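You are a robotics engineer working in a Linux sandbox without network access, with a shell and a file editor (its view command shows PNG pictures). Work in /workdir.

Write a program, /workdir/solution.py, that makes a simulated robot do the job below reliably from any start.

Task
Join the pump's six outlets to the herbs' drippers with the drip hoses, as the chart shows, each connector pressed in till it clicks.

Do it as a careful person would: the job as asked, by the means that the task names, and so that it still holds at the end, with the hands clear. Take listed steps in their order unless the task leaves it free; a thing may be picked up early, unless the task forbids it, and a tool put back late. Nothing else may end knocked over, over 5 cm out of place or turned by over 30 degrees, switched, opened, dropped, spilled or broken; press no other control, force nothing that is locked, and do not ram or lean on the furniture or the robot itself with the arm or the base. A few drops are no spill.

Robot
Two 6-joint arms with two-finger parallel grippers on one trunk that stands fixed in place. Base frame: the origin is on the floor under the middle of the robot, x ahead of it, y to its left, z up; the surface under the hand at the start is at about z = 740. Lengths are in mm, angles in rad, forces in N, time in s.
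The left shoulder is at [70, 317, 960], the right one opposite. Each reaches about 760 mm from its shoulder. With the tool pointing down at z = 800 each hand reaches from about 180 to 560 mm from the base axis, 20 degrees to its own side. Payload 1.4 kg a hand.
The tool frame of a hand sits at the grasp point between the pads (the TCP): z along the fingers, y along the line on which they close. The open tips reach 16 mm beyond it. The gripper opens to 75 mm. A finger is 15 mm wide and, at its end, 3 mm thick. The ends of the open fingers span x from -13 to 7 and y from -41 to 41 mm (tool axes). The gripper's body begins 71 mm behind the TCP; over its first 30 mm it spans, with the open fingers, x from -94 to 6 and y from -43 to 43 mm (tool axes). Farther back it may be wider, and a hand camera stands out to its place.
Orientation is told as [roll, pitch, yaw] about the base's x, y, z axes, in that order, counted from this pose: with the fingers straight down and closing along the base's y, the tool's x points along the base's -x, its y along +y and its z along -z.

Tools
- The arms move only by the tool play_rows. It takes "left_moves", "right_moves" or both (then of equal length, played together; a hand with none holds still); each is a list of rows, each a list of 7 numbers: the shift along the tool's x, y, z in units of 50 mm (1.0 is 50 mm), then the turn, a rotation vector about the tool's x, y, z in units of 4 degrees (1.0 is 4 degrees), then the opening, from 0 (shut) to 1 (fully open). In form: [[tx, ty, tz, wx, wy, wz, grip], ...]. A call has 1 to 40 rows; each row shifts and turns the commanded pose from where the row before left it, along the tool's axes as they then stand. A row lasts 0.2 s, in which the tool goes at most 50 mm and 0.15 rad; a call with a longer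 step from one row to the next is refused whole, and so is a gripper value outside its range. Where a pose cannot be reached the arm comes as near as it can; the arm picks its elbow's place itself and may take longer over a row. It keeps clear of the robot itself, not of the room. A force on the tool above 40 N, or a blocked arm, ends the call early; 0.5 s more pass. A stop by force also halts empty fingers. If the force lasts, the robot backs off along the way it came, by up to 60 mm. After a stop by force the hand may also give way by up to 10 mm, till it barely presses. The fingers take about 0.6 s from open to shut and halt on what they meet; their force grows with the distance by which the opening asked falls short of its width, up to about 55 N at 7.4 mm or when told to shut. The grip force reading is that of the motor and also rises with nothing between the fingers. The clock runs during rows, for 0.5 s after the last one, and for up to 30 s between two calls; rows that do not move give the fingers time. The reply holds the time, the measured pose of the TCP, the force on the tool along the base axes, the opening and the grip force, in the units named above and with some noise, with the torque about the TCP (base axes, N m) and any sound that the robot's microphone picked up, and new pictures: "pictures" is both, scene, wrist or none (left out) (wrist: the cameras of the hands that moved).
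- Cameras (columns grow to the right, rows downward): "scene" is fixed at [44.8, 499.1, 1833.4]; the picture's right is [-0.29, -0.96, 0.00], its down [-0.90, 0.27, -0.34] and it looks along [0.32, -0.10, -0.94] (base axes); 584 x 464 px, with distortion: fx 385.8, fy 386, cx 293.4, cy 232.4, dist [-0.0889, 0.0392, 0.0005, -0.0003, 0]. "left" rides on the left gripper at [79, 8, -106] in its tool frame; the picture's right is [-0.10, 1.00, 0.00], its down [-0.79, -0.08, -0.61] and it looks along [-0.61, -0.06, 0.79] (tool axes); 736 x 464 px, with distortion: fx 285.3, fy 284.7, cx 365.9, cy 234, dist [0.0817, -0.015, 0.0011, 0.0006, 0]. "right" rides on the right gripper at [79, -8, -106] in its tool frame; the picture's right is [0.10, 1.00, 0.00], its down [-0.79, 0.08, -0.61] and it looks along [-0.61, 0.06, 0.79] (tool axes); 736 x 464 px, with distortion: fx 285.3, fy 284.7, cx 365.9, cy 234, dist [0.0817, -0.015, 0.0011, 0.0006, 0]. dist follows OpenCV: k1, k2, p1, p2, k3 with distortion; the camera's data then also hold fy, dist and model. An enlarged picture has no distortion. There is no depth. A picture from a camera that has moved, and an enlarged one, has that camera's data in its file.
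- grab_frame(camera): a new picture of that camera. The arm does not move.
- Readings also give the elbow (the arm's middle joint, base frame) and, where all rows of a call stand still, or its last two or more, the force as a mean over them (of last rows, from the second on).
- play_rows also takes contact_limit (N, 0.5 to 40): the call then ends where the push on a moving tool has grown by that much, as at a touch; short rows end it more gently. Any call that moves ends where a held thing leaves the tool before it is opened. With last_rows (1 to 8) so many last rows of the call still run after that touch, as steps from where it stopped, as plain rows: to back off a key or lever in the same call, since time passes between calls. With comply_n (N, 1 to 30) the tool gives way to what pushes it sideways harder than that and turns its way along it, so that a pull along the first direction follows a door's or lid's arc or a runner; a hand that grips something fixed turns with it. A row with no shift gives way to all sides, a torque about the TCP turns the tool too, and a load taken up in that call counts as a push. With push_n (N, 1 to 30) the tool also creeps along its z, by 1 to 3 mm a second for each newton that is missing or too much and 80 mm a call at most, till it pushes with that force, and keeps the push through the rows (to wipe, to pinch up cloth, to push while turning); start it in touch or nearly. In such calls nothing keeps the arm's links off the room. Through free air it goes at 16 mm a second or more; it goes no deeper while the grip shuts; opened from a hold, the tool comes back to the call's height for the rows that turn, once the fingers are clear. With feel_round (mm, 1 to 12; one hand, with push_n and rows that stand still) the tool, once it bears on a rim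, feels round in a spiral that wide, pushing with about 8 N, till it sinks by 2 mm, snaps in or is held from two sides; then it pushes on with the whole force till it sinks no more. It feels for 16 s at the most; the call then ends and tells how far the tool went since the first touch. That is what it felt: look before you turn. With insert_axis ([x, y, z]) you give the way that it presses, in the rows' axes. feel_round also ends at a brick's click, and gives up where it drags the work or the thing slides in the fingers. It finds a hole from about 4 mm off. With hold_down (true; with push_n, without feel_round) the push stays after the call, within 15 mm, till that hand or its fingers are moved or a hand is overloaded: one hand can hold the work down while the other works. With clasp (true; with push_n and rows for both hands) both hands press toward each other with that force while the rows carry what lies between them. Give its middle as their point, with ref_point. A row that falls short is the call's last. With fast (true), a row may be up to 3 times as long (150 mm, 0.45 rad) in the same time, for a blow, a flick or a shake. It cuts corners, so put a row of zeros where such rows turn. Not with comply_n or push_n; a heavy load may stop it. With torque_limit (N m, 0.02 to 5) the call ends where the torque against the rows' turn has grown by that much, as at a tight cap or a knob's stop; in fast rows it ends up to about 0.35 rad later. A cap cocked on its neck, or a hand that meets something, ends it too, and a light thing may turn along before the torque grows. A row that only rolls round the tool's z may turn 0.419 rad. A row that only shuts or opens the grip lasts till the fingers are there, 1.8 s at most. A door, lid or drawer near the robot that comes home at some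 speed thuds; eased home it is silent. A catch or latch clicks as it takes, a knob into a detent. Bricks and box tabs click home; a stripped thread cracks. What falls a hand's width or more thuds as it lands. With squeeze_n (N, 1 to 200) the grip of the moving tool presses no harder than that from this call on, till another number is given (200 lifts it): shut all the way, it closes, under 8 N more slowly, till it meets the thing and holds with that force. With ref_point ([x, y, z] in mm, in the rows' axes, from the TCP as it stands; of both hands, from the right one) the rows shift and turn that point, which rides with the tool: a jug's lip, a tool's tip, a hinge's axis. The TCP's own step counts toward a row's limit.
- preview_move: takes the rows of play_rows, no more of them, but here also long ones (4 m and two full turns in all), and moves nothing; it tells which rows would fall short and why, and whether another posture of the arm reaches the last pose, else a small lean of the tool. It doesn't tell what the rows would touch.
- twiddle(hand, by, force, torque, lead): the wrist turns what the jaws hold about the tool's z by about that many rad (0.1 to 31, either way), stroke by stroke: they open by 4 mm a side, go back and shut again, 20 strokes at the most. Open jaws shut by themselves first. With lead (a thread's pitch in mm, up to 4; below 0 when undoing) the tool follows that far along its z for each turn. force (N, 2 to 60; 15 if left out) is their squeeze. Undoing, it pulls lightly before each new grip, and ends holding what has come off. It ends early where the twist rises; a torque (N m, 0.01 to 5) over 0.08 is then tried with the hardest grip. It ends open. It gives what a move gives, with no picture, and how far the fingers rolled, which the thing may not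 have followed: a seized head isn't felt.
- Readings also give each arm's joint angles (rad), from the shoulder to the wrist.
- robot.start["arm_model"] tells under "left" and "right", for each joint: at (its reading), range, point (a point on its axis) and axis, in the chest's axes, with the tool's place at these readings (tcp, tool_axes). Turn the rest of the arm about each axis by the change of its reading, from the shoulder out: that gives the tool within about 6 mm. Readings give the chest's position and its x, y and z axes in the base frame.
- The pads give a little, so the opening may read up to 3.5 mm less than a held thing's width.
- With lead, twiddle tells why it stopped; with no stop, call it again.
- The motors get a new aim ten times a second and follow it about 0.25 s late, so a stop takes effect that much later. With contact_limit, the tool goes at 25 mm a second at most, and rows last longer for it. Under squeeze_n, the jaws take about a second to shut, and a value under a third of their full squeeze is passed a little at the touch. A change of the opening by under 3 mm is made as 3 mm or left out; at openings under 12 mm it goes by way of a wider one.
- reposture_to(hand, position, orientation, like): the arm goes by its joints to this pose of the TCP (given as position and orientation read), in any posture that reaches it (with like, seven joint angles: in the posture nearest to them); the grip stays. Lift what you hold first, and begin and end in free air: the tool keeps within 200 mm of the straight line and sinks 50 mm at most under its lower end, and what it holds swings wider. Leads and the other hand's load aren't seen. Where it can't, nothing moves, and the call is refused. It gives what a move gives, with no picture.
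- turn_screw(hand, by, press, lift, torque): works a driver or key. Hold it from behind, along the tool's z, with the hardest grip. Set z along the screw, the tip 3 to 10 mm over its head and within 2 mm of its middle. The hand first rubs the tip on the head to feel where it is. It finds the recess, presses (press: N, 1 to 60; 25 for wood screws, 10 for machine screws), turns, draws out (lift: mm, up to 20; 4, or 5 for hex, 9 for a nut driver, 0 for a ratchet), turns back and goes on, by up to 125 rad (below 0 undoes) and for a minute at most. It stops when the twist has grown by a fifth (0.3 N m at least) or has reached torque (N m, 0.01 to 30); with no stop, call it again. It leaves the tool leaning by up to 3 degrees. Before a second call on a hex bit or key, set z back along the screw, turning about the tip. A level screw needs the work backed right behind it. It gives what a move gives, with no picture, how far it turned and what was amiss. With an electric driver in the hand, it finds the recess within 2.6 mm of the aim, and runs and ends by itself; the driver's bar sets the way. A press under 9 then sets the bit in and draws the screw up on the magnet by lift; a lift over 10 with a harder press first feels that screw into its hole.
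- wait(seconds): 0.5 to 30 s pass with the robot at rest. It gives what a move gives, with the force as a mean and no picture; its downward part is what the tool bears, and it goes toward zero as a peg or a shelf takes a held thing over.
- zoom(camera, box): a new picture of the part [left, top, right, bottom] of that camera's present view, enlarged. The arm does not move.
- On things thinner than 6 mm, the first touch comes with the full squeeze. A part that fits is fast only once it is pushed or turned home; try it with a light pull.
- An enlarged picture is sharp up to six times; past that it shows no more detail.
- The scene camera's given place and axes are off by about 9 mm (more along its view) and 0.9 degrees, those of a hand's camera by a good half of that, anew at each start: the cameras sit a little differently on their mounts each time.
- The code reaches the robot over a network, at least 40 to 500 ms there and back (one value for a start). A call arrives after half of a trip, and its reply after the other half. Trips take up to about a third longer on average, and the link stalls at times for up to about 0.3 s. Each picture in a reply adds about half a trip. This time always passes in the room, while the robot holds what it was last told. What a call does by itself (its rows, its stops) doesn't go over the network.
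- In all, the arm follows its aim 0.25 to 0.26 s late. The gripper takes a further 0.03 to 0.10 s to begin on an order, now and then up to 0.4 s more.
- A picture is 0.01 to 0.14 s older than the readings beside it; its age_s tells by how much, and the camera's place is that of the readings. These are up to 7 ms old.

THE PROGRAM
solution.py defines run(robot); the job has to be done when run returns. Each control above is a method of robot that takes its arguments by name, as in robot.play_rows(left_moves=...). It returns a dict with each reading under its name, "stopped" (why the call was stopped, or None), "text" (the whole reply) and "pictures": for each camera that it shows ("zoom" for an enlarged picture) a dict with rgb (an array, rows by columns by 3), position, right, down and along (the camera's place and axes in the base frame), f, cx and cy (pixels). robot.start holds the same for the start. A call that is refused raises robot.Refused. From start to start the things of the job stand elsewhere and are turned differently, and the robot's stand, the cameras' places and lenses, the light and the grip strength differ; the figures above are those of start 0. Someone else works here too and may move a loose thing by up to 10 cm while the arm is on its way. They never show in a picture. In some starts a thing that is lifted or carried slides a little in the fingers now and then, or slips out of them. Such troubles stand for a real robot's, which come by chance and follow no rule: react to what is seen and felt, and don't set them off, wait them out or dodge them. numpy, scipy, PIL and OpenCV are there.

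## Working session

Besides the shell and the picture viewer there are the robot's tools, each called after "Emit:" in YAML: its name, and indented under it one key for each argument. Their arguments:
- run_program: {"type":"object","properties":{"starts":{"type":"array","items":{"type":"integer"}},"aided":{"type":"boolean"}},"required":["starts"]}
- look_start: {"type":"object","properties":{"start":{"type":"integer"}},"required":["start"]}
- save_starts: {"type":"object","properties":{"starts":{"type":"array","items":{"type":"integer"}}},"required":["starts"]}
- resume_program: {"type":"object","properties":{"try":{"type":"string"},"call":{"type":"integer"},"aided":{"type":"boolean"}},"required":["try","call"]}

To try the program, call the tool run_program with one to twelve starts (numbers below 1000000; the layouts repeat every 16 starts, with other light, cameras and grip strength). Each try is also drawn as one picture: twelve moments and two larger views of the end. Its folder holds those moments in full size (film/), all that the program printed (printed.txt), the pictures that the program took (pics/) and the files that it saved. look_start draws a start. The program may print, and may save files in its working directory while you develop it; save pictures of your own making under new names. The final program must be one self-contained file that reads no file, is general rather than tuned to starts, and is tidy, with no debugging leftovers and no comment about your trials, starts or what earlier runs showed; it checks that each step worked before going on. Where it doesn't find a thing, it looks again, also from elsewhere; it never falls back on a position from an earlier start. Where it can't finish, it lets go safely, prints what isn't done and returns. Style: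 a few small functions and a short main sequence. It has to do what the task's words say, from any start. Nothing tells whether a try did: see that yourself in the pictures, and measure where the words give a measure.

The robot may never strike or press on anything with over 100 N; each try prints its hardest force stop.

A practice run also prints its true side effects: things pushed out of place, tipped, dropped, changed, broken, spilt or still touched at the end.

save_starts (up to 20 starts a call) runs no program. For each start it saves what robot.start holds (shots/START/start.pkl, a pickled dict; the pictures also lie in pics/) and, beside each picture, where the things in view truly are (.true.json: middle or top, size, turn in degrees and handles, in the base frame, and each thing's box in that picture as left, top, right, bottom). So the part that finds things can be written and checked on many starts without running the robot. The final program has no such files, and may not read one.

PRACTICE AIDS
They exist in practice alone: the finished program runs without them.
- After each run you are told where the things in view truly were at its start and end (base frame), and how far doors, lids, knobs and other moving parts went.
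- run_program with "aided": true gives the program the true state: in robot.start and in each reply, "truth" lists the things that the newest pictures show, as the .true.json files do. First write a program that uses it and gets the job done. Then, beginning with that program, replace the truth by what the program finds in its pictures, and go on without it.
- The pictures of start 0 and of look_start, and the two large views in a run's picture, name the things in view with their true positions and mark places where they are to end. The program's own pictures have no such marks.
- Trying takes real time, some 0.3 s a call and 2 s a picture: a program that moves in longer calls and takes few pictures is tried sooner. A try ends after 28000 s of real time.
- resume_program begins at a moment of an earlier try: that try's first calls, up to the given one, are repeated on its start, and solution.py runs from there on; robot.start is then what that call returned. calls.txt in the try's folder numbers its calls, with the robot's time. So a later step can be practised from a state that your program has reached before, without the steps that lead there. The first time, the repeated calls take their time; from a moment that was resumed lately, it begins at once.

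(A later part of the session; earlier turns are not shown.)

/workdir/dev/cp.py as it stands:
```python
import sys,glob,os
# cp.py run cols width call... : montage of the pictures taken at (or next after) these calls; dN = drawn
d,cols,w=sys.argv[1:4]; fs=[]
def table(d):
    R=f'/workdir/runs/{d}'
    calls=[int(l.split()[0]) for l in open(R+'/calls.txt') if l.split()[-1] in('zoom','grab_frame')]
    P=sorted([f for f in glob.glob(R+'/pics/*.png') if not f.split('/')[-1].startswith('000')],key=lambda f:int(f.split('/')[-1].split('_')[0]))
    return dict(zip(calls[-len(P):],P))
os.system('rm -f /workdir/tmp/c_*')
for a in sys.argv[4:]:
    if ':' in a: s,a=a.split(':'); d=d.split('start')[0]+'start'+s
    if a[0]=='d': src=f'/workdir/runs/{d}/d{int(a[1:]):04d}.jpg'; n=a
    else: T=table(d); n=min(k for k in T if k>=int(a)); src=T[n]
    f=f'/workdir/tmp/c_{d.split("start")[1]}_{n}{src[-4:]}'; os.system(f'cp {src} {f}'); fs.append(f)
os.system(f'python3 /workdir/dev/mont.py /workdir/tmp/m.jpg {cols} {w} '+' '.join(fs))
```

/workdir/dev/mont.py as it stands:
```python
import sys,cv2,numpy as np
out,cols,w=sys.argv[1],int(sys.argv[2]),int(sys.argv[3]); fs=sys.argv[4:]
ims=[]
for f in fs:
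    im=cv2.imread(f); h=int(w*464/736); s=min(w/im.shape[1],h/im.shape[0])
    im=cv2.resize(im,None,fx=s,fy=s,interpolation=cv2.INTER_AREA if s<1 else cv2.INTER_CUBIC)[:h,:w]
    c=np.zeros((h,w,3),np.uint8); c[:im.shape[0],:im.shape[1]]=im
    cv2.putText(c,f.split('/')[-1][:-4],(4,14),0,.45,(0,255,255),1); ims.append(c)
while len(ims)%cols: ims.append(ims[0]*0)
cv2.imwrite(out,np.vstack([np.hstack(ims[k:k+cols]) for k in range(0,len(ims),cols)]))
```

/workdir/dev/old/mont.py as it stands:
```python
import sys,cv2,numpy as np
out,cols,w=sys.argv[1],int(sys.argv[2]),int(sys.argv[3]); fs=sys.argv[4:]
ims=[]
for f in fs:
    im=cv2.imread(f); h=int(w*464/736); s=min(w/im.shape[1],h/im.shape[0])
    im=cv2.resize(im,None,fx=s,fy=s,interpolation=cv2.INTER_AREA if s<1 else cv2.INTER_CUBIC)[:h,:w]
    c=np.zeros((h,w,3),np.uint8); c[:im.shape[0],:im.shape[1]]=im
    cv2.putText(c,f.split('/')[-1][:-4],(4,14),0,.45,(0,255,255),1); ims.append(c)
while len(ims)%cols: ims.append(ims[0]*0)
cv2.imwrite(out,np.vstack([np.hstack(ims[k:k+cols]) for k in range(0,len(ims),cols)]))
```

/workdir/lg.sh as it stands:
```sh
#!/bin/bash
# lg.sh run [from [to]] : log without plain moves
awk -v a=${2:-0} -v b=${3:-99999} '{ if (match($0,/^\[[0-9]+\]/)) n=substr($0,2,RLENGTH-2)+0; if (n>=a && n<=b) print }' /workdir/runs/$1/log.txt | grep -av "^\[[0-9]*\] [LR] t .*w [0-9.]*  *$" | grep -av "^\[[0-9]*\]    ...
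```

View /workdir/runs/051_start242/film.png

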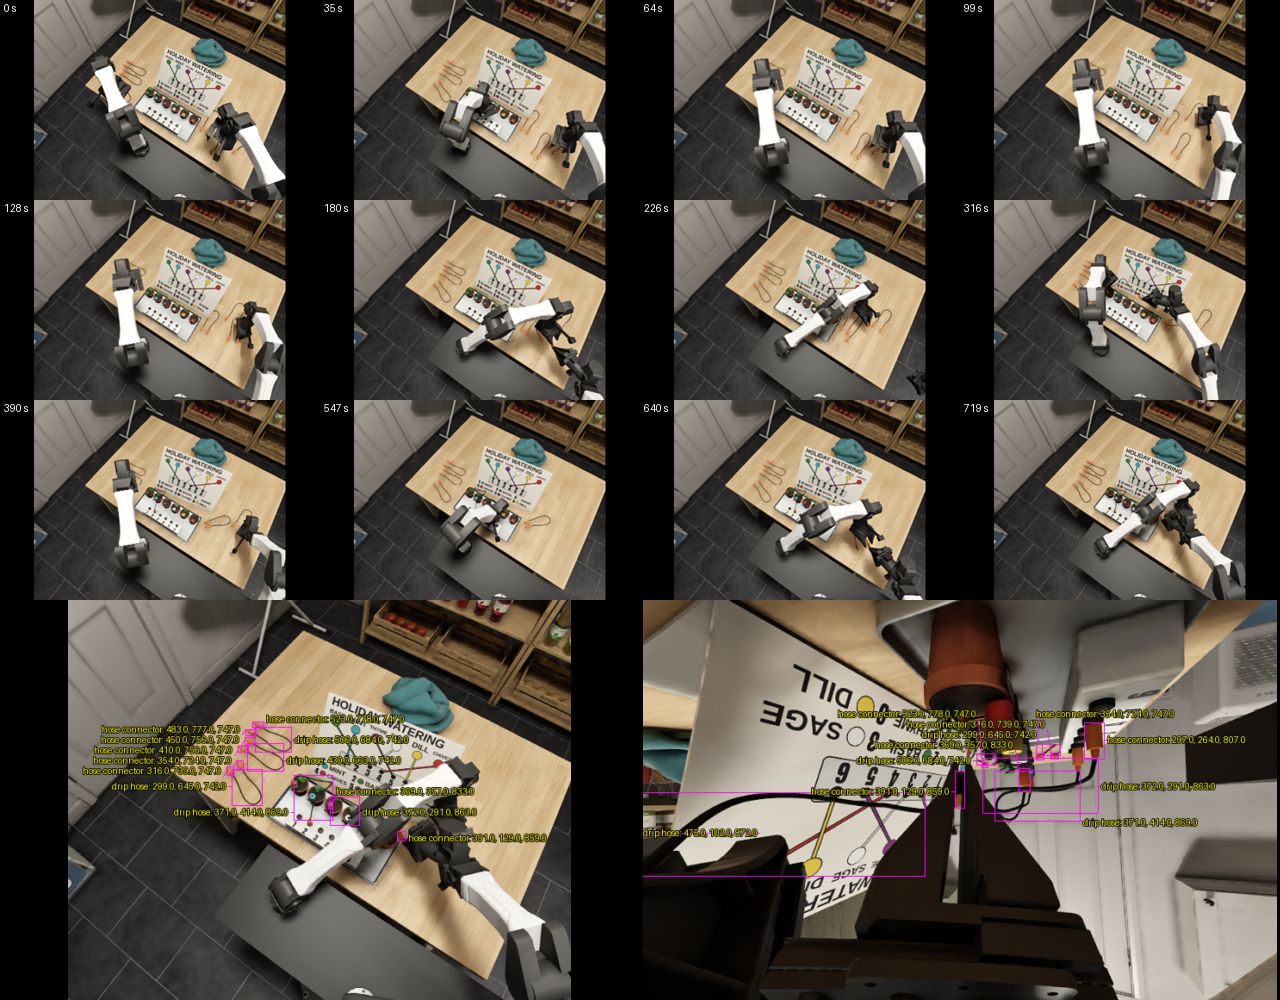

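View /workdir/runs/051_start274/film.png

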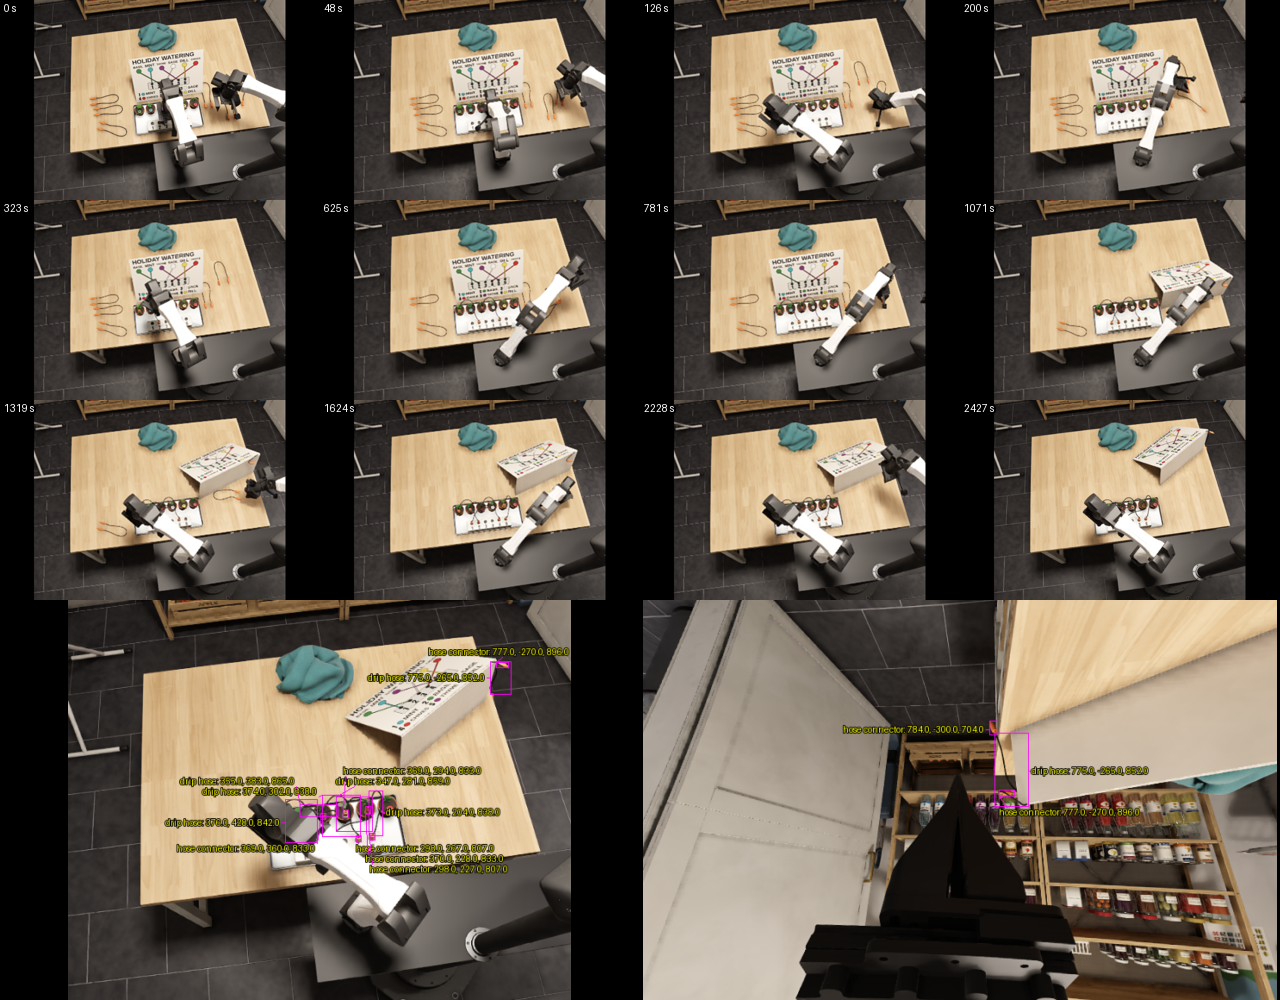

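```bash
cd /workdir; W=200 ./lg.sh 051_start274 30 625 | grep -av "poke\|held\|socket\|clasp\| fit " | head -90
```

```text
[30] survey 7 -20 [ 1.72 -1.35 3.28] [ 2.47 -4.96 -1.19] [ 0 1 2 3 4 5 6 7 8 9 10 11]
[32] survey 8 -20 [ 2.15 -2.22 2.9 ] [ 1.98 -5.42 -1.1 ] [ 2 3 4 5 6 7 8 9 10 11]
[34] survey 9 -20 [ 2.05 -3.18 2.61] [ 1.4 -5.76 -1.06] [ 3 4 5 7 8 9 10 11]
[36] survey 10 -20 [ 1.59 -2.9 1.76] [ 0.74 -6.03 -0.98] [ 5 8 9 10 11]
[38] survey 11 -20 [ 0.68 -3.24 1.47] [ 0.1 -6.02 -0.96] [ 9 10 11]
[41] corner [476.93 115.58 740. ] [ 9.95 -25.32 0. ] 0.8847072
[41] passes the corner at -289.61272613983783
[41] passes the corner at -231.943374646461
[41] passes the corner at -53.399236400754084
[41] passes the corner at -2.4665603765353312
[41] CAUGHT [(([375.27, 82.61, 748.7 ]), ([-1. , -0.04, -0.03])), (([374.76, 42.1 , 751.3 ]), ([-1. , -0.03, -0.02]))]
[44] lying (([282.47, -79.41, 746.43]), ([-1. , 0.08, -0.03])) 0.0
[44] lying (([284.5 , -39.71, 748.3 ]), ([-1. , 0.07, -0.01])) 0.0
[44] lying (([ 359.75, -147.03, 751.15]), ([-0.93, 0.36, -0.03])) 0.0
[44] lying (([ 373.29, -109.74, 752.44]), ([-0.93, 0.36, -0.03])) 0.0
[72] lying (([ 360.27, -148.07, 750.42]), ([-0.93, 0.36, -0.04])) 0.0
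[72] lying (([ 373.87, -110.71, 751.94]), ([-0.93, 0.36, -0.02])) 0.0
[72] lying (([516.06, -35.98, 755.34]), ([-1. , -0.02, -0.03])) 0.012356457
[72] lying (([ 518.45, -100.05, 763.56]), ([-0.99, -0.08, -0.07])) 0.0
[72] option (([ 373.87, -110.71, 751.94]), ([-0.93, 0.36, -0.02]), -32) 0.3
[88] option (([ 360.27, -148.07, 750.42]), ([-0.93, 0.36, -0.04]), -32) 0.2795090173575534
[109] landing (([ 330. , -160.44, 740. ]), 55) False
[113] seen (([ 304.05, -162.94, 739.49]), ([-0.77, -0.63, -0.06])) 0.0 []
[115] seen (([ 306.04, -164.92, 739.66]), ([-0.79, -0.61, -0.04])) 0.0 []
[117] seen (([423.17, -98.12, 730.82]), ([-0.47, -0.88, 0. ])) 0.0 [(81, 0)]
[152] L t 257.3 21 cmd [359.6 492.8 840.1] err [5.6 3.3 5.2] [ 0.9 -1.4 -0.4] F [ 1.1 1.1 11.6] w 12.5 ['heard: snap']
[152] wiggled [ 1.1 1.1 11.6] snap
[188] L t 315.1 2 cmd [280.2 384. 813.5] err [11.1 3.1 5.4] [ 0.6 -2.4 -0. ] F [-2.4 -1. 18.4] w 12.7 ['heard: snap']
[194] JOINED 1 6
[197] lying (([508.93, -99.46, 770.34]), ([-0.99, -0.08, -0.08])) 0.0
[197] option (([508.93, -99.46, 770.34]), ([-0.99, -0.08, -0.08]), -32) 0.3
[231] lying (([400.94, -5.24, 754.88]), ([-0.91, -0.41, -0.04])) 0.0
[231] lying (([417.7 , -38.25, 768.64]), ([-0.96, -0.27, -0.09])) 0.0
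[231] option (([400.94, -5.24, 754.88]), ([-0.91, -0.41, -0.04]), -32) 0.3
[246] option (([417.7 , -38.25, 768.64]), ([-0.96, -0.27, -0.09]), -32) 0.3
[264] landing (([ 330. , -160.44, 740. ]), 55) False
[268] seen (([ 322.61, -169.48, 739.8 ]), ([-0.93, -0.36, -0.01])) 0.0 []
[270] seen (([ 323.63, -168.65, 738.57]), ([-0.94, -0.35, 0.03])) 0.0 []
[272] seen (([420.86, -89.06, 732.84]), ([-0.79, -0.61, 0.03])) 0.0 []
[307] wiggled [ 1.4 0.4 12.5] 
[308] L t 500.0 2 cmd [357.3 359.6 837.1] err [9.6 0.2 7.3] [ 0.4 -2.2 -0.2] F [-0.7 0.6 16.4] w 12.7 ['heard: snap']
[350] L t 556.8 2 cmd [285.8 263.2 815.9] err [ 8. -1.2 4. ] [-0.2 -1.8 -0.1] F [-0.7 -0.1 16.2] w 12.7 ['heard: snap']
[355] JOINED 4 8
[365] lying (([409.18, 790.4 , 755.85]), ([0.02, 1. , 0.04])) 0.0
[365] lying (([447.61, 787.84, 759.29]), ([0.03, 1. , 0.03])) 0.0
[365] lying (([479.3 , 806.95, 760.65]), ([0.01, 1. , 0.02])) 0.0
[365] lying (([519.63, 808.22, 759.91]), ([0.01, 1. , 0.02])) 0.0
[394] lying (([ 396.08, -140.69, 752.21]), ([ 0.66, -0.75, -0. ])) 0.0
[394] lying (([ 380.67, -138.11, 773.03]), ([ 0.63, -0.78, 0.01])) 0.0
[394] lying (([ 378.48, -133.48, 763.82]), ([ 0.22, -0.97, -0.01])) 0.0568328
[413] lying (([ 376.74, -128.15, 751.85]), ([ 0.24, -0.97, -0.03])) 0.002123337
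[413] lying (([ 403.43, -121.06, 753.38]), ([ 0.77, -0.64, -0. ])) 0.0
[442] lying (([396.28, -73.14, 758.26]), ([-0.99, -0.12, -0.07])) 0.0
[442] lying (([ 405.7 , -101.45, 761.3 ]), ([-0.57, -0.82, 0.02])) 0.0
[442] option (([396.28, -73.14, 758.26]), ([-0.99, -0.12, -0.07]), -32) 0.3
[476] landing (([ 345. , -160.44, 740. ]), 55) False
[481] seen (([299.45, -7.93, 734.03]), ([-0.93, 0.38, -0.01])) 0.0 []
[483] seen (([299.59, -8.35, 734.82]), ([-0.92, 0.39, 0.01])) 0.0 []
[485] seen (([299.75, -19.76, 734.96]), ([-0.99, -0.15, 0.06])) 0.0 [(79, 0)]
[486] L t 795.5 8 cmd [479.9 84.2 865. ] err [ 0.1 -0.6 -0.6] [-0.2 0.2 -0.1] F [ 4.1 -0.1 -0.8] w 12.7 ['the left forearm leant on something, up to 8 N']
[487] seen (([393.57, 80.32, 732.12]), ([-0.77, -0.64, 0.05])) 0.14288403 [(58, 1), (36, 1)]
[487] seen (([354.87, -0.78, 734.49]), ([-0.62, -0.78, 0.03])) 0.0 [(34, 1), (72, 1)]
[487] seen (([379.44, 42.56, 735.23]), ([-0.91, -0.42, 0.06])) 0.089904144 [(22, 1), (36, 1)]
[487] TROUBLE the second end does not lie free advance>take_second_end
[495] landing (([ 330. , -160.44, 740. ]), 65) True
[499] seen (([ 309.82, -156.78, 735.28]), ([-0.21, -0.98, 0.02])) 0.0 []
[538] L t 882.5 21 cmd [352.9 424.9 838.8] err [11.9 4.7 5.8] [ 0.8 -2.5 -0.8] F [ 0.3 0.4 16. ] w 12.7 ['heard: snap']
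[538] wiggled [ 0.3 0.4 16. ] snap
[575] L t 936.0 2 cmd [280.8 426.6 815.8] err [9.8 5. 3.7] [ 0.7 -2.1 -0.1] F [-0.4 -1.8 16. ] w 12.7 ['heard: snap']
[580] JOINED 0 7
[583] lying (([401.57, 59.93, 750.15]), ([-0.92, -0.4 , -0.02])) 0.0
[583] lying (([410.54, 91.89, 751.64]), ([-0.78, -0.62, -0.04])) 0.0
[583] option (([410.54, 91.89, 751.64]), ([-0.78, -0.62, -0.04]), -32) 0.17642984840245163
[599] option (([401.57, 59.93, 750.15]), ([-0.92, -0.4 , -0.02]), -32) 0.1615682085739411
[603] R t 980.0 16 cmd [304.8 -85.4 929.3] err [ 98. -128.5 141.6] [ -8.2 -32.9 -31.2] F [-0.3 -4.5 1.4] w 3.4 stopped in row 16 (right hand): the force on the tool passed its limit at 46 N (the readi
[603] TROUBLE stopped in row 16 (right hand): the force on the tool passed its limit at 46 N (the readings are from after the stop); the commanded pose is now the measured one advance>pass_first_end>r
[610] R t 990.4 14 cmd [304.8 -85.4 929.3] err [ 47. -140.8 91.8] [-20.6 -8.2 -13.5] F [-1.2 -1.2 -3.4] w 3.6 stopped in row 12 (right hand): the force on the tool passed its limit at 43 N (the readin
[610] TROUBLE stopped in row 12 (right hand): the force on the tool passed its limit at 43 N (the readings are from after the stop); the commanded pose is now the measured one advance>pass_first_end>r
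[617] R t 1000.3 9 cmd [304.8 -85.4 929.3] err [ 11.4 -58.6 62.9] [-0.7 -3.2 -5.6] F [-2.3 -4.1 0.9] w 3.6 stopped in row 9 (right hand): the force on the tool passed its limit at 42 N (the readings a
[617] TROUBLE stopped in row 9 (right hand): the force on the tool passed its limit at 42 N (the readings are from after the stop); the commanded pose is now the measured one advance>pass_first_end>ro
[623] TROUBLE a connector slipped from the right hand recover>lay_down>route>play
```

```bash
cd /workdir; W=170 ./lg.sh 051_start227 880 1780 | grep -av "poke\|held\|socket\|clasp\| fit \|corner\|loose" | head -120
```

```text
[960] CAUGHT [] [ 218.59 -210.68 0. ]
[963] lying (([ 574.18, -216.01, 773.58]), ([-0.49, -0.87, -0.01])) 0.0
[963] lying (([ 615.28, -144.02, 771.91]), ([ 0.7 , -0.72, 0.03])) 0.0
[963] option (([ 574.18, -216.01, 773.58]), ([-0.49, -0.87, -0.01]), -32) 0.3
[977] option (([ 615.28, -144.02, 771.91]), ([ 0.7 , -0.72, 0.03]), -32) -0.33606366587926195
[996] landing (([ 325. , -198.94, 740. ]), 55) False
[1000] seen (([ 358.13, -195.48, 750.75]), ([-0.72, -0.69, -0.1 ])) 0.0 []
[1003] TROUBLE a connector is not where it was advance>take_second_end>pick_pin>reach_down>track
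[1012] landing (([ 370. , -198.94, 740. ]), 65) True
[1016] seen (([ 401.84, -202.42, 747.92]), ([-0.16, -0.98, -0.12])) 0.0 []
[1040] landing (([ 325. , -198.94, 740. ]), 55) False
[1044] seen (([ 340.39, -153.75, 741.3 ]), ([-1. , -0.08, -0.04])) 0.00074673694 []
[1046] seen (([ 342.74, -134.11, 740.44]), ([-1. , 0.09, -0.02])) 0.0002470821 []
[1048] seen (([ 342.69, -133.75, 740.29]), ([-0.99, 0.1 , -0.02])) 0.001380522 []
[1050] seen (([364.77, -88.6 , 740.7 ]), ([-0.94, -0.35, -0.04])) 0.0 []
[1069] L t 1653.8 20 cmd [374.8 11.4 980. ] err [ 21.6 -1.8 -12.9] [-2.1 4.9 13.1] F [ 1.4 1.7 -2.3] w 12.7 ['left hand: row 19 (row 19: the arm would meet the other arm;
[1069] TROUBLE the left hand fell short advance>take_second_end>line>route>play
[1074] R t 1658.7 5 cmd [319.8 -9.4 890.3] err [-4.7 -4. -4. ] [-1. 1.3 0.7] F [ 0.7 2.5 -3.3] w 26.0 ['the right forearm leant on something, up to 10 N']
[1075] R t 1659.9 14 cmd [ 325.9 -346.9 1060. ] err [ -30.2 319.2 -110.9] [-4.3 10.3 11.8] F [ -2.9 -0.6 -12.2] w 26.0 ['right hand: row 3 (row 3: the arm would meet the 
[1075] TROUBLE the right hand fell short recover>park>route>play
[1079] R t 1663.6 5 cmd [ 274.4 -24.6 1034.2] err [8.9 1.9 8.2] [ 2.8 -5.3 -2.3] F [ 0.3 -0.3 -1.9] w 25.8 ['the right forearm leant on something, up to 11 N']
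[1080] R t 1666.4 11 cmd [ 325.9 -346.9 1060. ] err [ -2.8 7.1 -10.4] [ 4.7 -6.7 -2.2] F [-1.3 1.7 -1.9] w 25.8 ['the right forearm leant on something, up to 4 N']
[1084] landing (([ 340. , -178.94, 740. ]), 55) True
[1088] seen (([ 327.62, -197.05, 748.59]), ([-0.65, -0.75, -0.11])) 0.030747991 []
[1090] seen (([ 345.26, -209.24, 748.81]), ([-0.51, -0.85, -0.13])) 0.39091367 []
[1092] seen (([ 371.83, -218.73, 749.04]), ([-0.27, -0.95, -0.14])) 0.57660645 []
[1094] seen (([ 414.73, -200.84, 752.83]), ([ 0.22, -0.98, -0.04])) 0.0021931475 []
[1122] landing (([ 385. , -198.94, 740. ]), 65) False
[1126] seen (([ 394.91, -133.48, 744.87]), ([-0.88, 0.48, -0.03])) 0.0011161835 []
[1128] seen (([ 387.45, -135.28, 745.39]), ([-0.97, 0.23, -0.01])) 0.0015295558 []
[1130] seen (([ 383.9 , -136.09, 745.32]), ([-1. , 0.02, -0.04])) 0.0 []
[1177] lying (([ 349.69, -159.64, 759.24]), ([-0.78, -0.63, -0.01])) 0.013783258
[1177] lying (([ 395.49, -151.2 , 750.62]), ([ 0.42, -0.91, -0. ])) 0.0
[1177] option (([ 395.49, -151.2 , 750.62]), ([ 0.42, -0.91, -0. ]), -32) 0.23946647558909384
[1182] option (([ 349.69, -159.64, 759.24]), ([-0.78, -0.63, -0.01]), -32) 0.16216743
[1196] R t 1862.0 6 cmd [ 317.6 -186.3 770.7] err [ 6.7 5. -3.7] [ 0.9 -0.2 -3. ] F [-3.3 -0.8 9.8] w 19.9 stopped in row 6 (right hand): the force on the tool passed its
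[1196] TROUBLE stopped in row 6 (right hand): the force on the tool passed its limit at 42 N (the readings are from after the stop); the commanded pose is now the measure
[1206] lying (([ 352.56, -165.03, 755.41]), ([-0.75, -0.66, -0.02])) 0.0010259789
[1206] lying (([ 394.07, -154.37, 753.66]), ([ 0.49, -0.87, -0.01])) 0.0
[1234] lying (([ 495.42, -166.05, 766.67]), ([-0.04, 1. , 0.01])) 0.020712538
[1234] lying (([ 469.64, -150.08, 767.21]), ([-0.87, -0.48, -0.08])) 0.0
[1234] option (([ 469.64, -150.08, 767.21]), ([-0.87, -0.48, -0.08]), -32) 0.3
[1249] option (([ 495.42, -166.05, 766.67]), ([-0.04, 1. , 0.01]), -32) -0.18620508495571597
[1268] landing (([ 340. , -178.94, 740. ]), 55) False
[1272] seen (([ 388.63, -144.62, 744.32]), ([-0.89, 0.46, -0.02])) 0.002548475 []
[1274] seen (([ 405.2 , -122. , 744.73]), ([-0.9 , 0.43, -0.01])) 0.0012314884 []
[1276] seen (([421.17, -99.17, 745.05]), ([-0.93, 0.38, -0. ])) 0.0 []
[1278] seen (([494.39, -2.99, 746.25]), ([-0.92, 0.39, 0.03])) 0.0 []
[1278] TROUBLE the second end does not lie free advance>take_second_end
[1286] landing (([ 385. , -198.94, 740. ]), 65) True
[1290] seen (([ 432.05, -162.73, 748.78]), ([-0.97, 0.25, -0.03])) 0.00023610065 []
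[1292] seen (([ 440.36, -139.83, 748.62]), ([-0.98, 0.21, -0.02])) 0.004449046 []
[1294] seen (([ 451.02, -111.29, 747.67]), ([-0.98, 0.21, -0.02])) 0.0 []
[1296] TROUBLE the second end does not lie free advance>take_second_end
[1304] landing (([ 325. , -198.94, 740. ]), 55) False
[1308] seen (([ 373.1 , -169.23, 743.66]), ([-0.89, 0.45, -0.02])) 0.0004729857 []
[1310] seen (([ 387.26, -148.81, 744.96]), ([-0.9 , 0.43, -0.02])) 0.0028347766 []
[1312] seen (([ 407.18, -117.86, 743.35]), ([-0.9 , 0.43, -0.01])) 2.5100402e-05 []
[1314] seen (([491.87, 17.15, 741.75]), ([-0.95, 0.32, -0.02])) 0.0 []
[1314] TROUBLE the second end does not lie free advance>take_second_end
[1336] lying (([ 389.44, -140. , 761.8 ]), ([-0.18, -0.98, -0.03])) 0.0
[1336] lying (([ 403.2 , -134.92, 761.59]), ([-0.55, 0.83, 0. ])) 0.5942222
[1364] lying (([397.33, -71.05, 761.5 ]), ([ 0.52, -0.86, -0.04])) 0.0
[1364] lying (([451.44, -61.86, 774.08]), ([-0.89, -0.46, -0.09])) 0.0
[1364] option (([397.33, -71.05, 761.5 ]), ([ 0.52, -0.86, -0.04]), -32) 0.3
[1400] landing (([ 325. , -198.94, 740. ]), 55) False
[1404] seen (([ 367. , -177.3 , 742.85]), ([-0.82, 0.57, -0.04])) 0.0026975088 []
[1406] seen (([ 383.65, -159.05, 744.13]), ([-0.87, 0.49, -0.03])) 0.0049337978 []
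[1408] seen (([ 401.14, -138.04, 745.69]), ([-0.92, 0.38, 0.02])) 0.0 []
[1410] seen (([469.75, -32.25, 744.1 ]), ([-0.98, 0.22, -0.03])) 0.0 []
[1410] TROUBLE the second end does not lie free advance>take_second_end
[1418] landing (([ 385. , -198.94, 740. ]), 65) True
[1422] seen (([ 431.26, -185.03, 748.97]), ([-0.96, 0.27, -0.04])) 0.0002643386 []
[1424] seen (([ 438.63, -165.44, 748.87]), ([-0.97, 0.23, -0.05])) 0.0018942959 []
[1426] seen (([ 450.09, -136.67, 748.58]), ([-0.98, 0.2 , -0.04])) 0.0044435556 []
[1428] seen (([491.76, -30.81, 746.5 ]), ([-0.99, 0.15, -0.04])) 0.0 []
[1428] TROUBLE the second end does not lie free advance>take_second_end
[1436] landing (([ 325. , -198.94, 740. ]), 55) False
[1440] seen (([ 350.59, -184.72, 742.66]), ([-0.81, 0.58, -0.05])) 0.004523563 []
[1442] seen (([ 368.15, -167.39, 743.67]), ([-0.86, 0.5 , -0.03])) 0.0015821097 []
[1444] seen (([ 387.12, -146.57, 744.45]), ([-0.9 , 0.43, -0. ])) 0.0011828564 []
[1446] seen (([450.72, -60.87, 744.83]), ([-0.96, 0.26, -0.02])) 0.0 []
[1446] TROUBLE the second end does not lie free advance>take_second_end
[1468] lying (([ 390.09, -139.6 , 755.28]), ([-0.34, 0.94, -0. ])) 0.49707815
[1468] lying (([ 372.68, -144.13, 760.3 ]), ([-0.05, -1. , 0.03])) 0.0005843687
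[1495] lying (([454.27, -78.74, 766.42]), ([-0.94, -0.33, -0.07])) 0.0
[1495] lying (([398.29, -74.33, 758.59]), ([ 0.56, -0.83, -0.01])) 0.0
[1495] option (([398.29, -74.33, 758.59]), ([ 0.56, -0.83, -0.01]), -32) 0.2774903773698585
[1529] lying (([ 472.68, -179.93, 763.47]), ([0.14, 0.99, 0.01])) 0.0043894327
[1529] lying (([ 473.99, -134.25, 772.57]), ([-0.87, -0.49, -0.08])) 0.002131181
[1529] option (([ 473.99, -134.25, 772.57]), ([-0.87, -0.49, -0.08]), -32) 0.2786882
[1534] option (([ 472.68, -179.93, 763.47]), ([0.14, 0.99, 0.01]), -24) -0.20010989316282707
[1563] lying (([ 462.39, -190.54, 762.64]), ([-0.05, 1. , 0.01])) 0.004564351
[1563] lying (([ 467.43, -148.25, 771.85]), ([-0.81, -0.58, -0.08])) 1.8825302e-05
[1563] option (([ 467.43, -148.25, 771.85]), ([-0.81, -0.58, -0.08]), -32) 0.29981175
[1568] option (([ 462.39, -190.54, 762.64]), ([-0.05, 1. , 0.01]), -24) 0.005062525253960962
[1595] lying (([426.95, -11.28, 769.82]), ([ 0.17, -0.98, -0.02])) 0.0
[1595] lying (([479.66, -36.54, 765.89]), ([-0.98, -0.17, -0.06])) 0.0
[1595] option (([426.95, -11.28, 769.82]), ([ 0.17, -0.98, -0.02]), -32) 0.3
[1629] lying (([ 488.61, -191.68, 764.56]), ([-0.24, 0.97, -0. ])) 0.0123125315
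[1629] lying (([ 492.44, -147.96, 774.63]), ([-0.86, -0.5 , -0.09])) 0.0008479229
[1629] option (([ 492.44, -147.96, 774.63]), ([-0.86, -0.5 , -0.09]), -32) 0.29152077
[1634] option (([ 488.61, -191.68, 764.56]), ([-0.24, 0.97, -0. ]), -32) 0.1651403135952232
[1672] landing (([ 325. , -198.94, 740. ]), 55) True
[1676] seen (([ 366.71, -265.79, 748.41]), ([ 0.63, -0.77, -0.06])) 0.65363955 []
[1678] seen (([ 386.31, -242. , 748.35]), ([ 0.66, -0.75, -0.02])) 0.0046780873 []
[1680] seen (([ 401.77, -217.61, 747.31]), ([ 0.61, -0.79, 0.05])) 0.0014715111 []
[1682] seen (([ 432.74, -173.17, 748.01]), ([ 0.45, -0.89, 0.08])) 0.003037933 []
[1729] L t 2652.0 21 cmd [424.6 135.2 830.3] err [12.6 -5. 7.5] [-1.2 -3. -0.8] F [ 1.4 -0.7 13.7] w 12.9 ['heard: snap']
[1729] wiggled [ 1.4 -0.7 13.7] snap
[1749] L t 2683.6 2 cmd [392.2 -23.8 922. ] err [-0.1 -0. 0.2] [ 0.1 0. -0.1] F [-0.5 0.5 -0.9] w 25.8 ['heard: thud']
[1754] JOINED 1 6
[1755] JOINED 4 8
[1756] JOINED 0 7
[1757] JOINED 5 10
[1758] JOINED 2 9
[1769] pull 4 [-3.9 4.7 -7. ] [436.5 127.5 840. ] 
[1770] pull 8 [ -4.2 4.4 -12.6] [436.4 127.4 840.6] 
[1771] pull 12 [ -1. 1.9 -14.6] [435.9 127. 842.1] 
[1772] pull 16 [ 1. 0.5 -14.4] [435.2 127.3 844.7] 
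```

View /workdir/runs/051_start227/film.png

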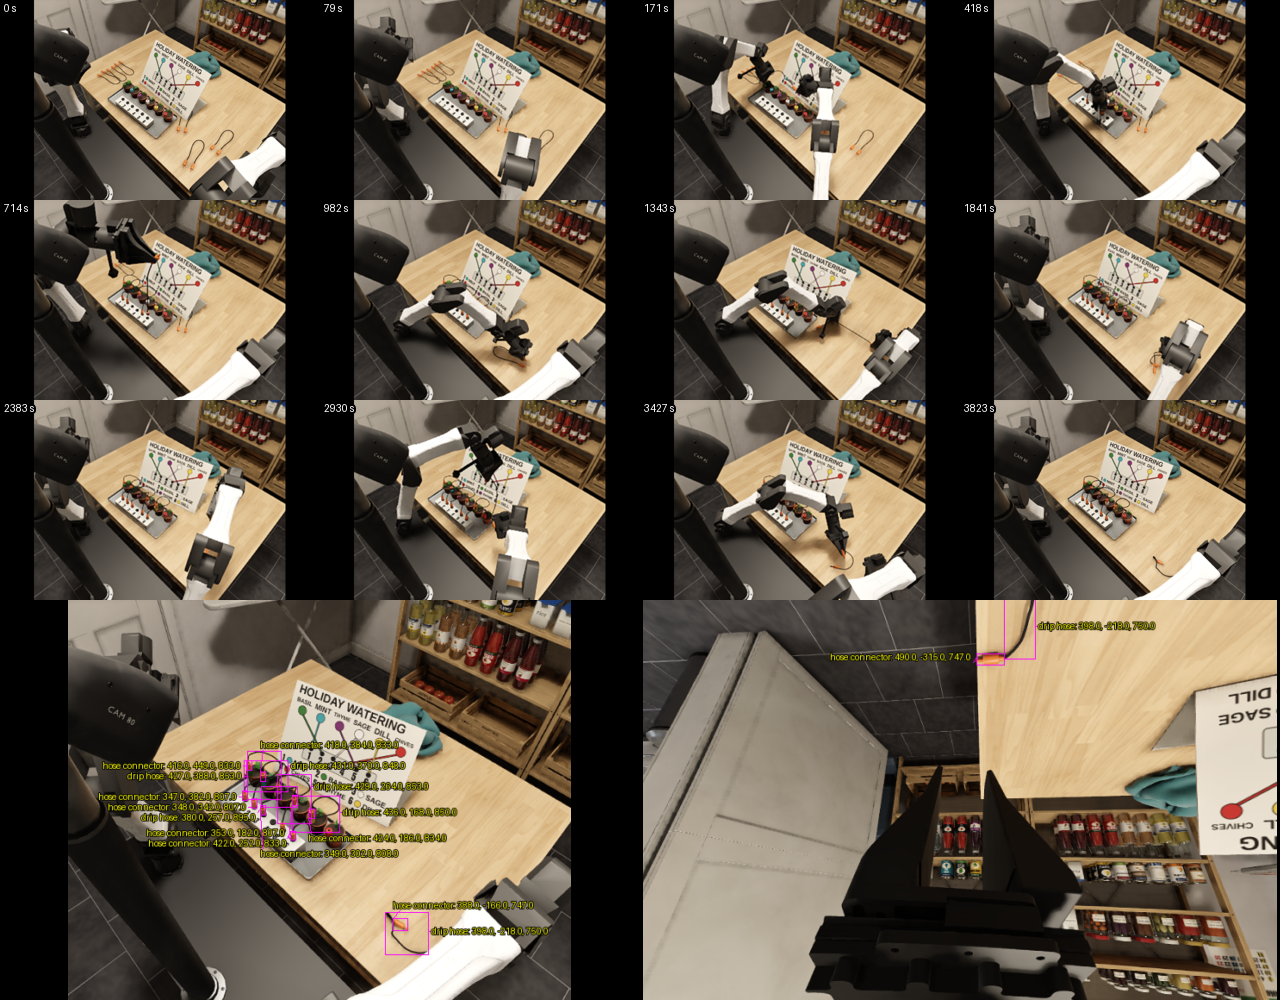

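```bash
cd /workdir; python3 dev/cp.py 051_start227 4 400 963 1000 1048 1177 1234 1272 1276 1278 1364 1495 258:2539 258:2811; W=150 ./lg.sh 051_start227 820 962 | grep -a "loose\|JOINED\|TROUB" | head -50
```

```text
[869] loose 250 2.389871940811869 [-0.3 2.2 0. ]
[871] loose 275.0 12.365547765627717 [-2.6 5.5 -0.4]
[873] loose 289.4516783515584 13.842098354552173 [ 3.3 5.7 -2.2]
[875] loose 301.68853081973015 16.246898314794326 [ 3.1 6.2 -1.9]
[877] loose 310.31818334753865 18.318112566612907 [ 4.6 6.3 -1.9]
[879] loose 315.8410144976193 19.426750132600134 [ 4.7 6.6 -2. ]
[881] loose 319.7008892987191 20.19991974286456 [ 5.4 7.7 -2.8]
[883] loose 322.40100968442226 20.003431496424692 [ 3.5 8.3 -2.5]
[885] loose 325.3958624397852 20.48186873702924 [ 3.5 8.3 -1.9]
[887] loose 327.6730593342414 20.742065398130958 [ 4.6 8.5 -2.5]
[889] loose 329.55996123704494 20.926120567226377 [ 4.2 9. -2.9]
[891] loose 331.17078038620537 20.75354903413643 [ 5.1 10. -3.1]
[893] loose 333.0404568350007 20.825330469877493 [ 4.6 9.1 -2.1]
[895] loose 334.8024611301845 20.88932280828783 [ 5.7 8.2 -1.1]
[897] loose 336.46847691775275 21.1908192464674 [ 5.8 9. -1.8]
[899] loose 337.68224804805163 21.001392811900498 [ 5.8 8.9 -2.2]
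[901] loose 339.18015883020087 20.366268714263907 [ 7. 8.4 -3.5]
[903] loose 341.630755758805 21.20587967091814 [ 4.9 7.5 -2.9]
[905] loose 342.82193625242775 21.56898705268661 [ 4.5 8.7 -2.9]
[907] loose 343.46845567339784 21.492151195018 [ 5.7 7.7 -3. ]
[909] loose 344.23022888087087 21.369481226767775 [ 4.1 8.6 -2.2]
[911] loose 345.1760070407192 21.039306280292273 [ 5.9 9.2 -3.6]
[913] loose 346.6170476202808 21.21571056674603 [ 2.2 8.8 -1.1]
[915] loose 347.79348177016175 21.127508423519206 [ 5.3 9.3 -1.7]
[917] loose 349.10221913488294 20.862290772420952 [ 5.9 8.2 -2.9]
[919] loose 350.8087829762515 21.555519720177642 [ 4.1 8.5 -2.9]
[921] loose 351.475503395985 20.575763470072026 [ 7.1 8.7 -3. ]
[923] loose 353.611858190877 22.438290240141548 [ 6. 8.4 -3.2]
[925] loose 352.95442283066467 21.46186660334821 [ 5.4 9.4 -3.2]
[927] loose 353.76162292564237 21.574720081294995 [ 5.1 9.3 -2.9]
[929] loose 354.3995428036999 21.903321236640856 [ 5.7 8.4 -2.5]
[931] loose 354.5445609487386 22.116026258764585 [ 4.9 8.1 -3.2]
[933] loose 354.3705215605917 21.46026343760565 [ 6.3 8.9 -2.7]
[935] loose 355.1801264041832 21.718917712858726 [ 6. 8.3 -2.4]
[937] loose 355.60174983489514 20.83074459870433 [ 4.1 8.1 -2.2]
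[939] loose 357.3556329368387 20.9800167638739 [-2.1 10.4 -0.4]
[941] loose 358.88560779102784 21.52247786847101 [ 3.8 7.9 -2.8]
[943] loose 359.6018909883213 21.376844515367893 [ 1.7 10.1 -1.5]
[945] loose 360.53662421526946 21.208029346292538 [ 6.9 7.6 -3.3]
[947] loose 361.72458019583064 21.94975259173089 [ 4.3 8.4 -2.1]
[949] loose 361.7999513082343 2.1966362724975226 [ 4.3 -1.1 -1.8]
```

View /workdir/tmp/m.jpg

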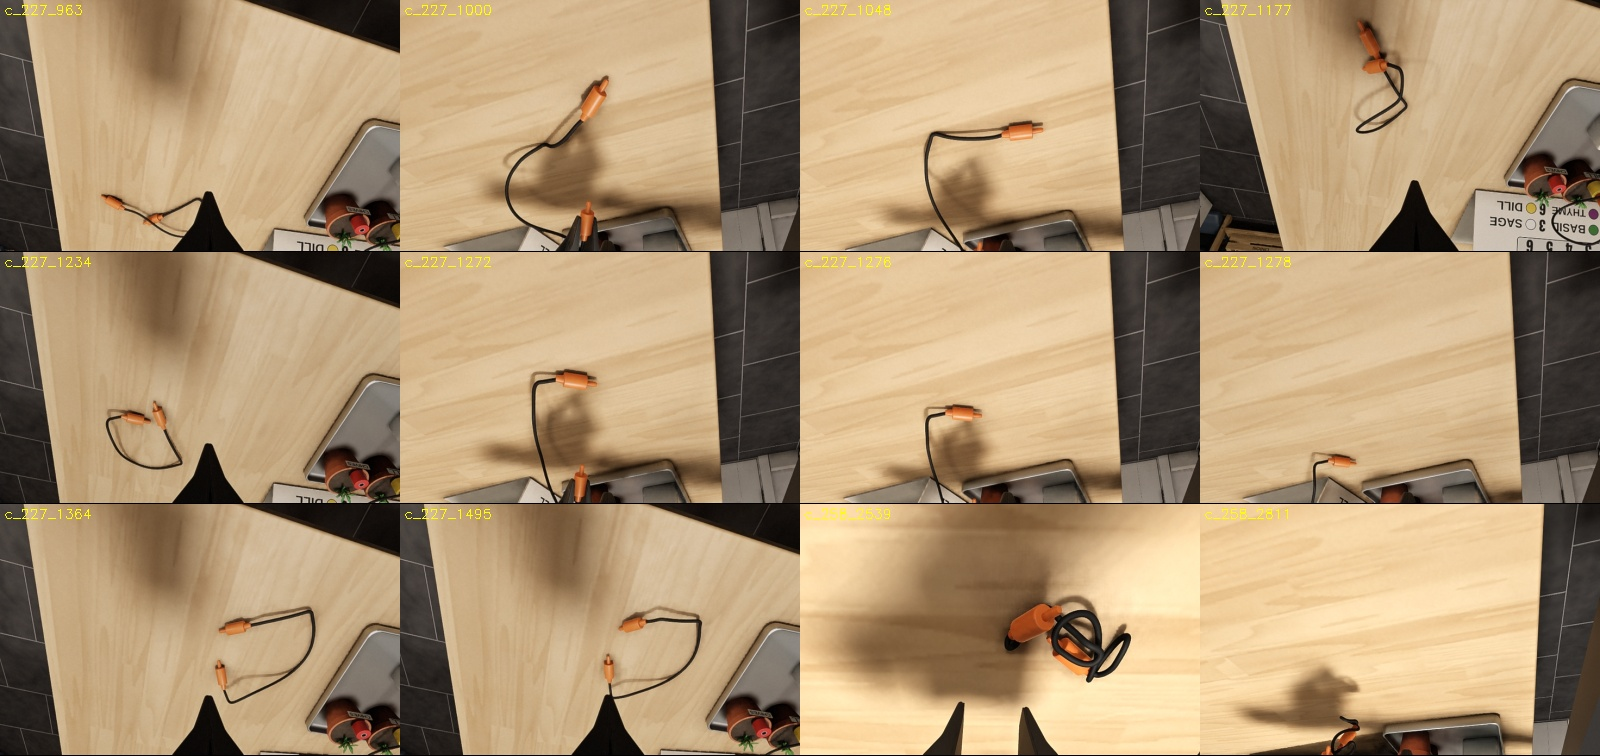

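```bash
cd /workdir; W=150 ./lg.sh 051_start258 1180 2560 | grep -a "loose\|JOINED\|TROUB\|CAUGHT\|corner" | awk 'NR%1==0' | cut -c1-110 | head -90; grep -a "loose" runs/051_start259/log.txt | awk 'NR%4==1' | cut -c1-80; grep -a "loose" runs/051_start275/log.txt | awk 'NR%4==1'| cut -c1-80
```

```text
[1192] TROUBLE the second end does not lie free advance>take_second_end
[1960] JOINED 1 6
[1961] JOINED 4 8
[1962] JOINED 0 7
[1963] JOINED 5 10
[2347] TROUBLE the second end does not lie free advance>take_second_end
[2365] TROUBLE the second end does not lie free advance>take_second_end
[2383] TROUBLE the second end does not lie free advance>take_second_end
[2478] TROUBLE the second end does not lie free advance>take_second_end
[2496] TROUBLE the second end does not lie free advance>take_second_end
[2514] TROUBLE the second end does not lie free advance>take_second_end
[2539] TROUBLE a connector is not where it was advance>fetch>lift_any>pick_waist>reach_down>track
[907] loose 250 2.3634244493538574 [-0.4  1.7 -0.5]
[915] loose 310.5688888663962 18.432699958670323 [ 3.1  7.5 -2. ]
[923] loose 327.0532510680688 20.436826506301042 [ 3.9  8.8 -3. ]
[931] loose 338.91117488538225 21.067621903171897 [ 4.9  8.5 -2.6]
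[939] loose 345.9656036199878 21.047893227654413 [ 5.3  8.3 -2.7]
[947] loose 351.3323940906411 21.28664374684774 [ 4.9  7.3 -3. ]
[955] loose 355.92062724392326 21.96998926979226 [ 5.7  7.9 -2.8]
[963] loose 360.99532970536075 22.256613460800946 [ 6.5  8.5 -2.6]
[971] loose 361.6656446096563 21.683673925885504 [ 5.8  7.2 -3.5]
[979] loose 364.96966299224704 21.414725511934442 [ 5.5  8.2 -2.4]
[987] loose 370.846368974441 22.04798214207124 [ 4.2  8.7 -2.5]
[923] loose 250 2.0722703625232928 [-0.3  1.5 -0.8]
[931] loose 309.87234418202576 17.857158784525073 [ 3.9  7.1 -2.7]
[939] loose 326.16720313351817 21.942191859880342 [ 5.6  8.  -3.2]
[947] loose 333.1861089117738 20.735097076307767 [ 6.   8.5 -2.8]
[955] loose 341.45143457519936 21.70091561119661 [ 6.2  6.7 -3.6]
[963] loose 343.82486953096094 21.641327952924893 [ 5.8  8.7 -3. ]
[971] loose 347.78331701126285 21.075707897489846 [ 4.3  9.2 -2.4]
[979] loose 351.4700041472793 23.177596660030165 [ 5.9  8.6 -2.3]
[987] loose 354.2656997453063 21.682978255789493 [-0.6  8.3  1.4]
[995] loose 358.34381264694946 20.99492485950048 [ 5.1  8.8 -3. ]
[1003] loose 360.3654350356459 21.323524715860383 [ 4.2  7.9 -2.3]
[1011] loose 364.4336605926772 21.40493829624188 [ 5.8  8.4 -3.2]
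```

```bash
cd /workdir; python3 dev/cp.py 051_start227 4 400 41 846 850 866 869 873 885 905 925 947 949 960
```

```text
(no output)
```

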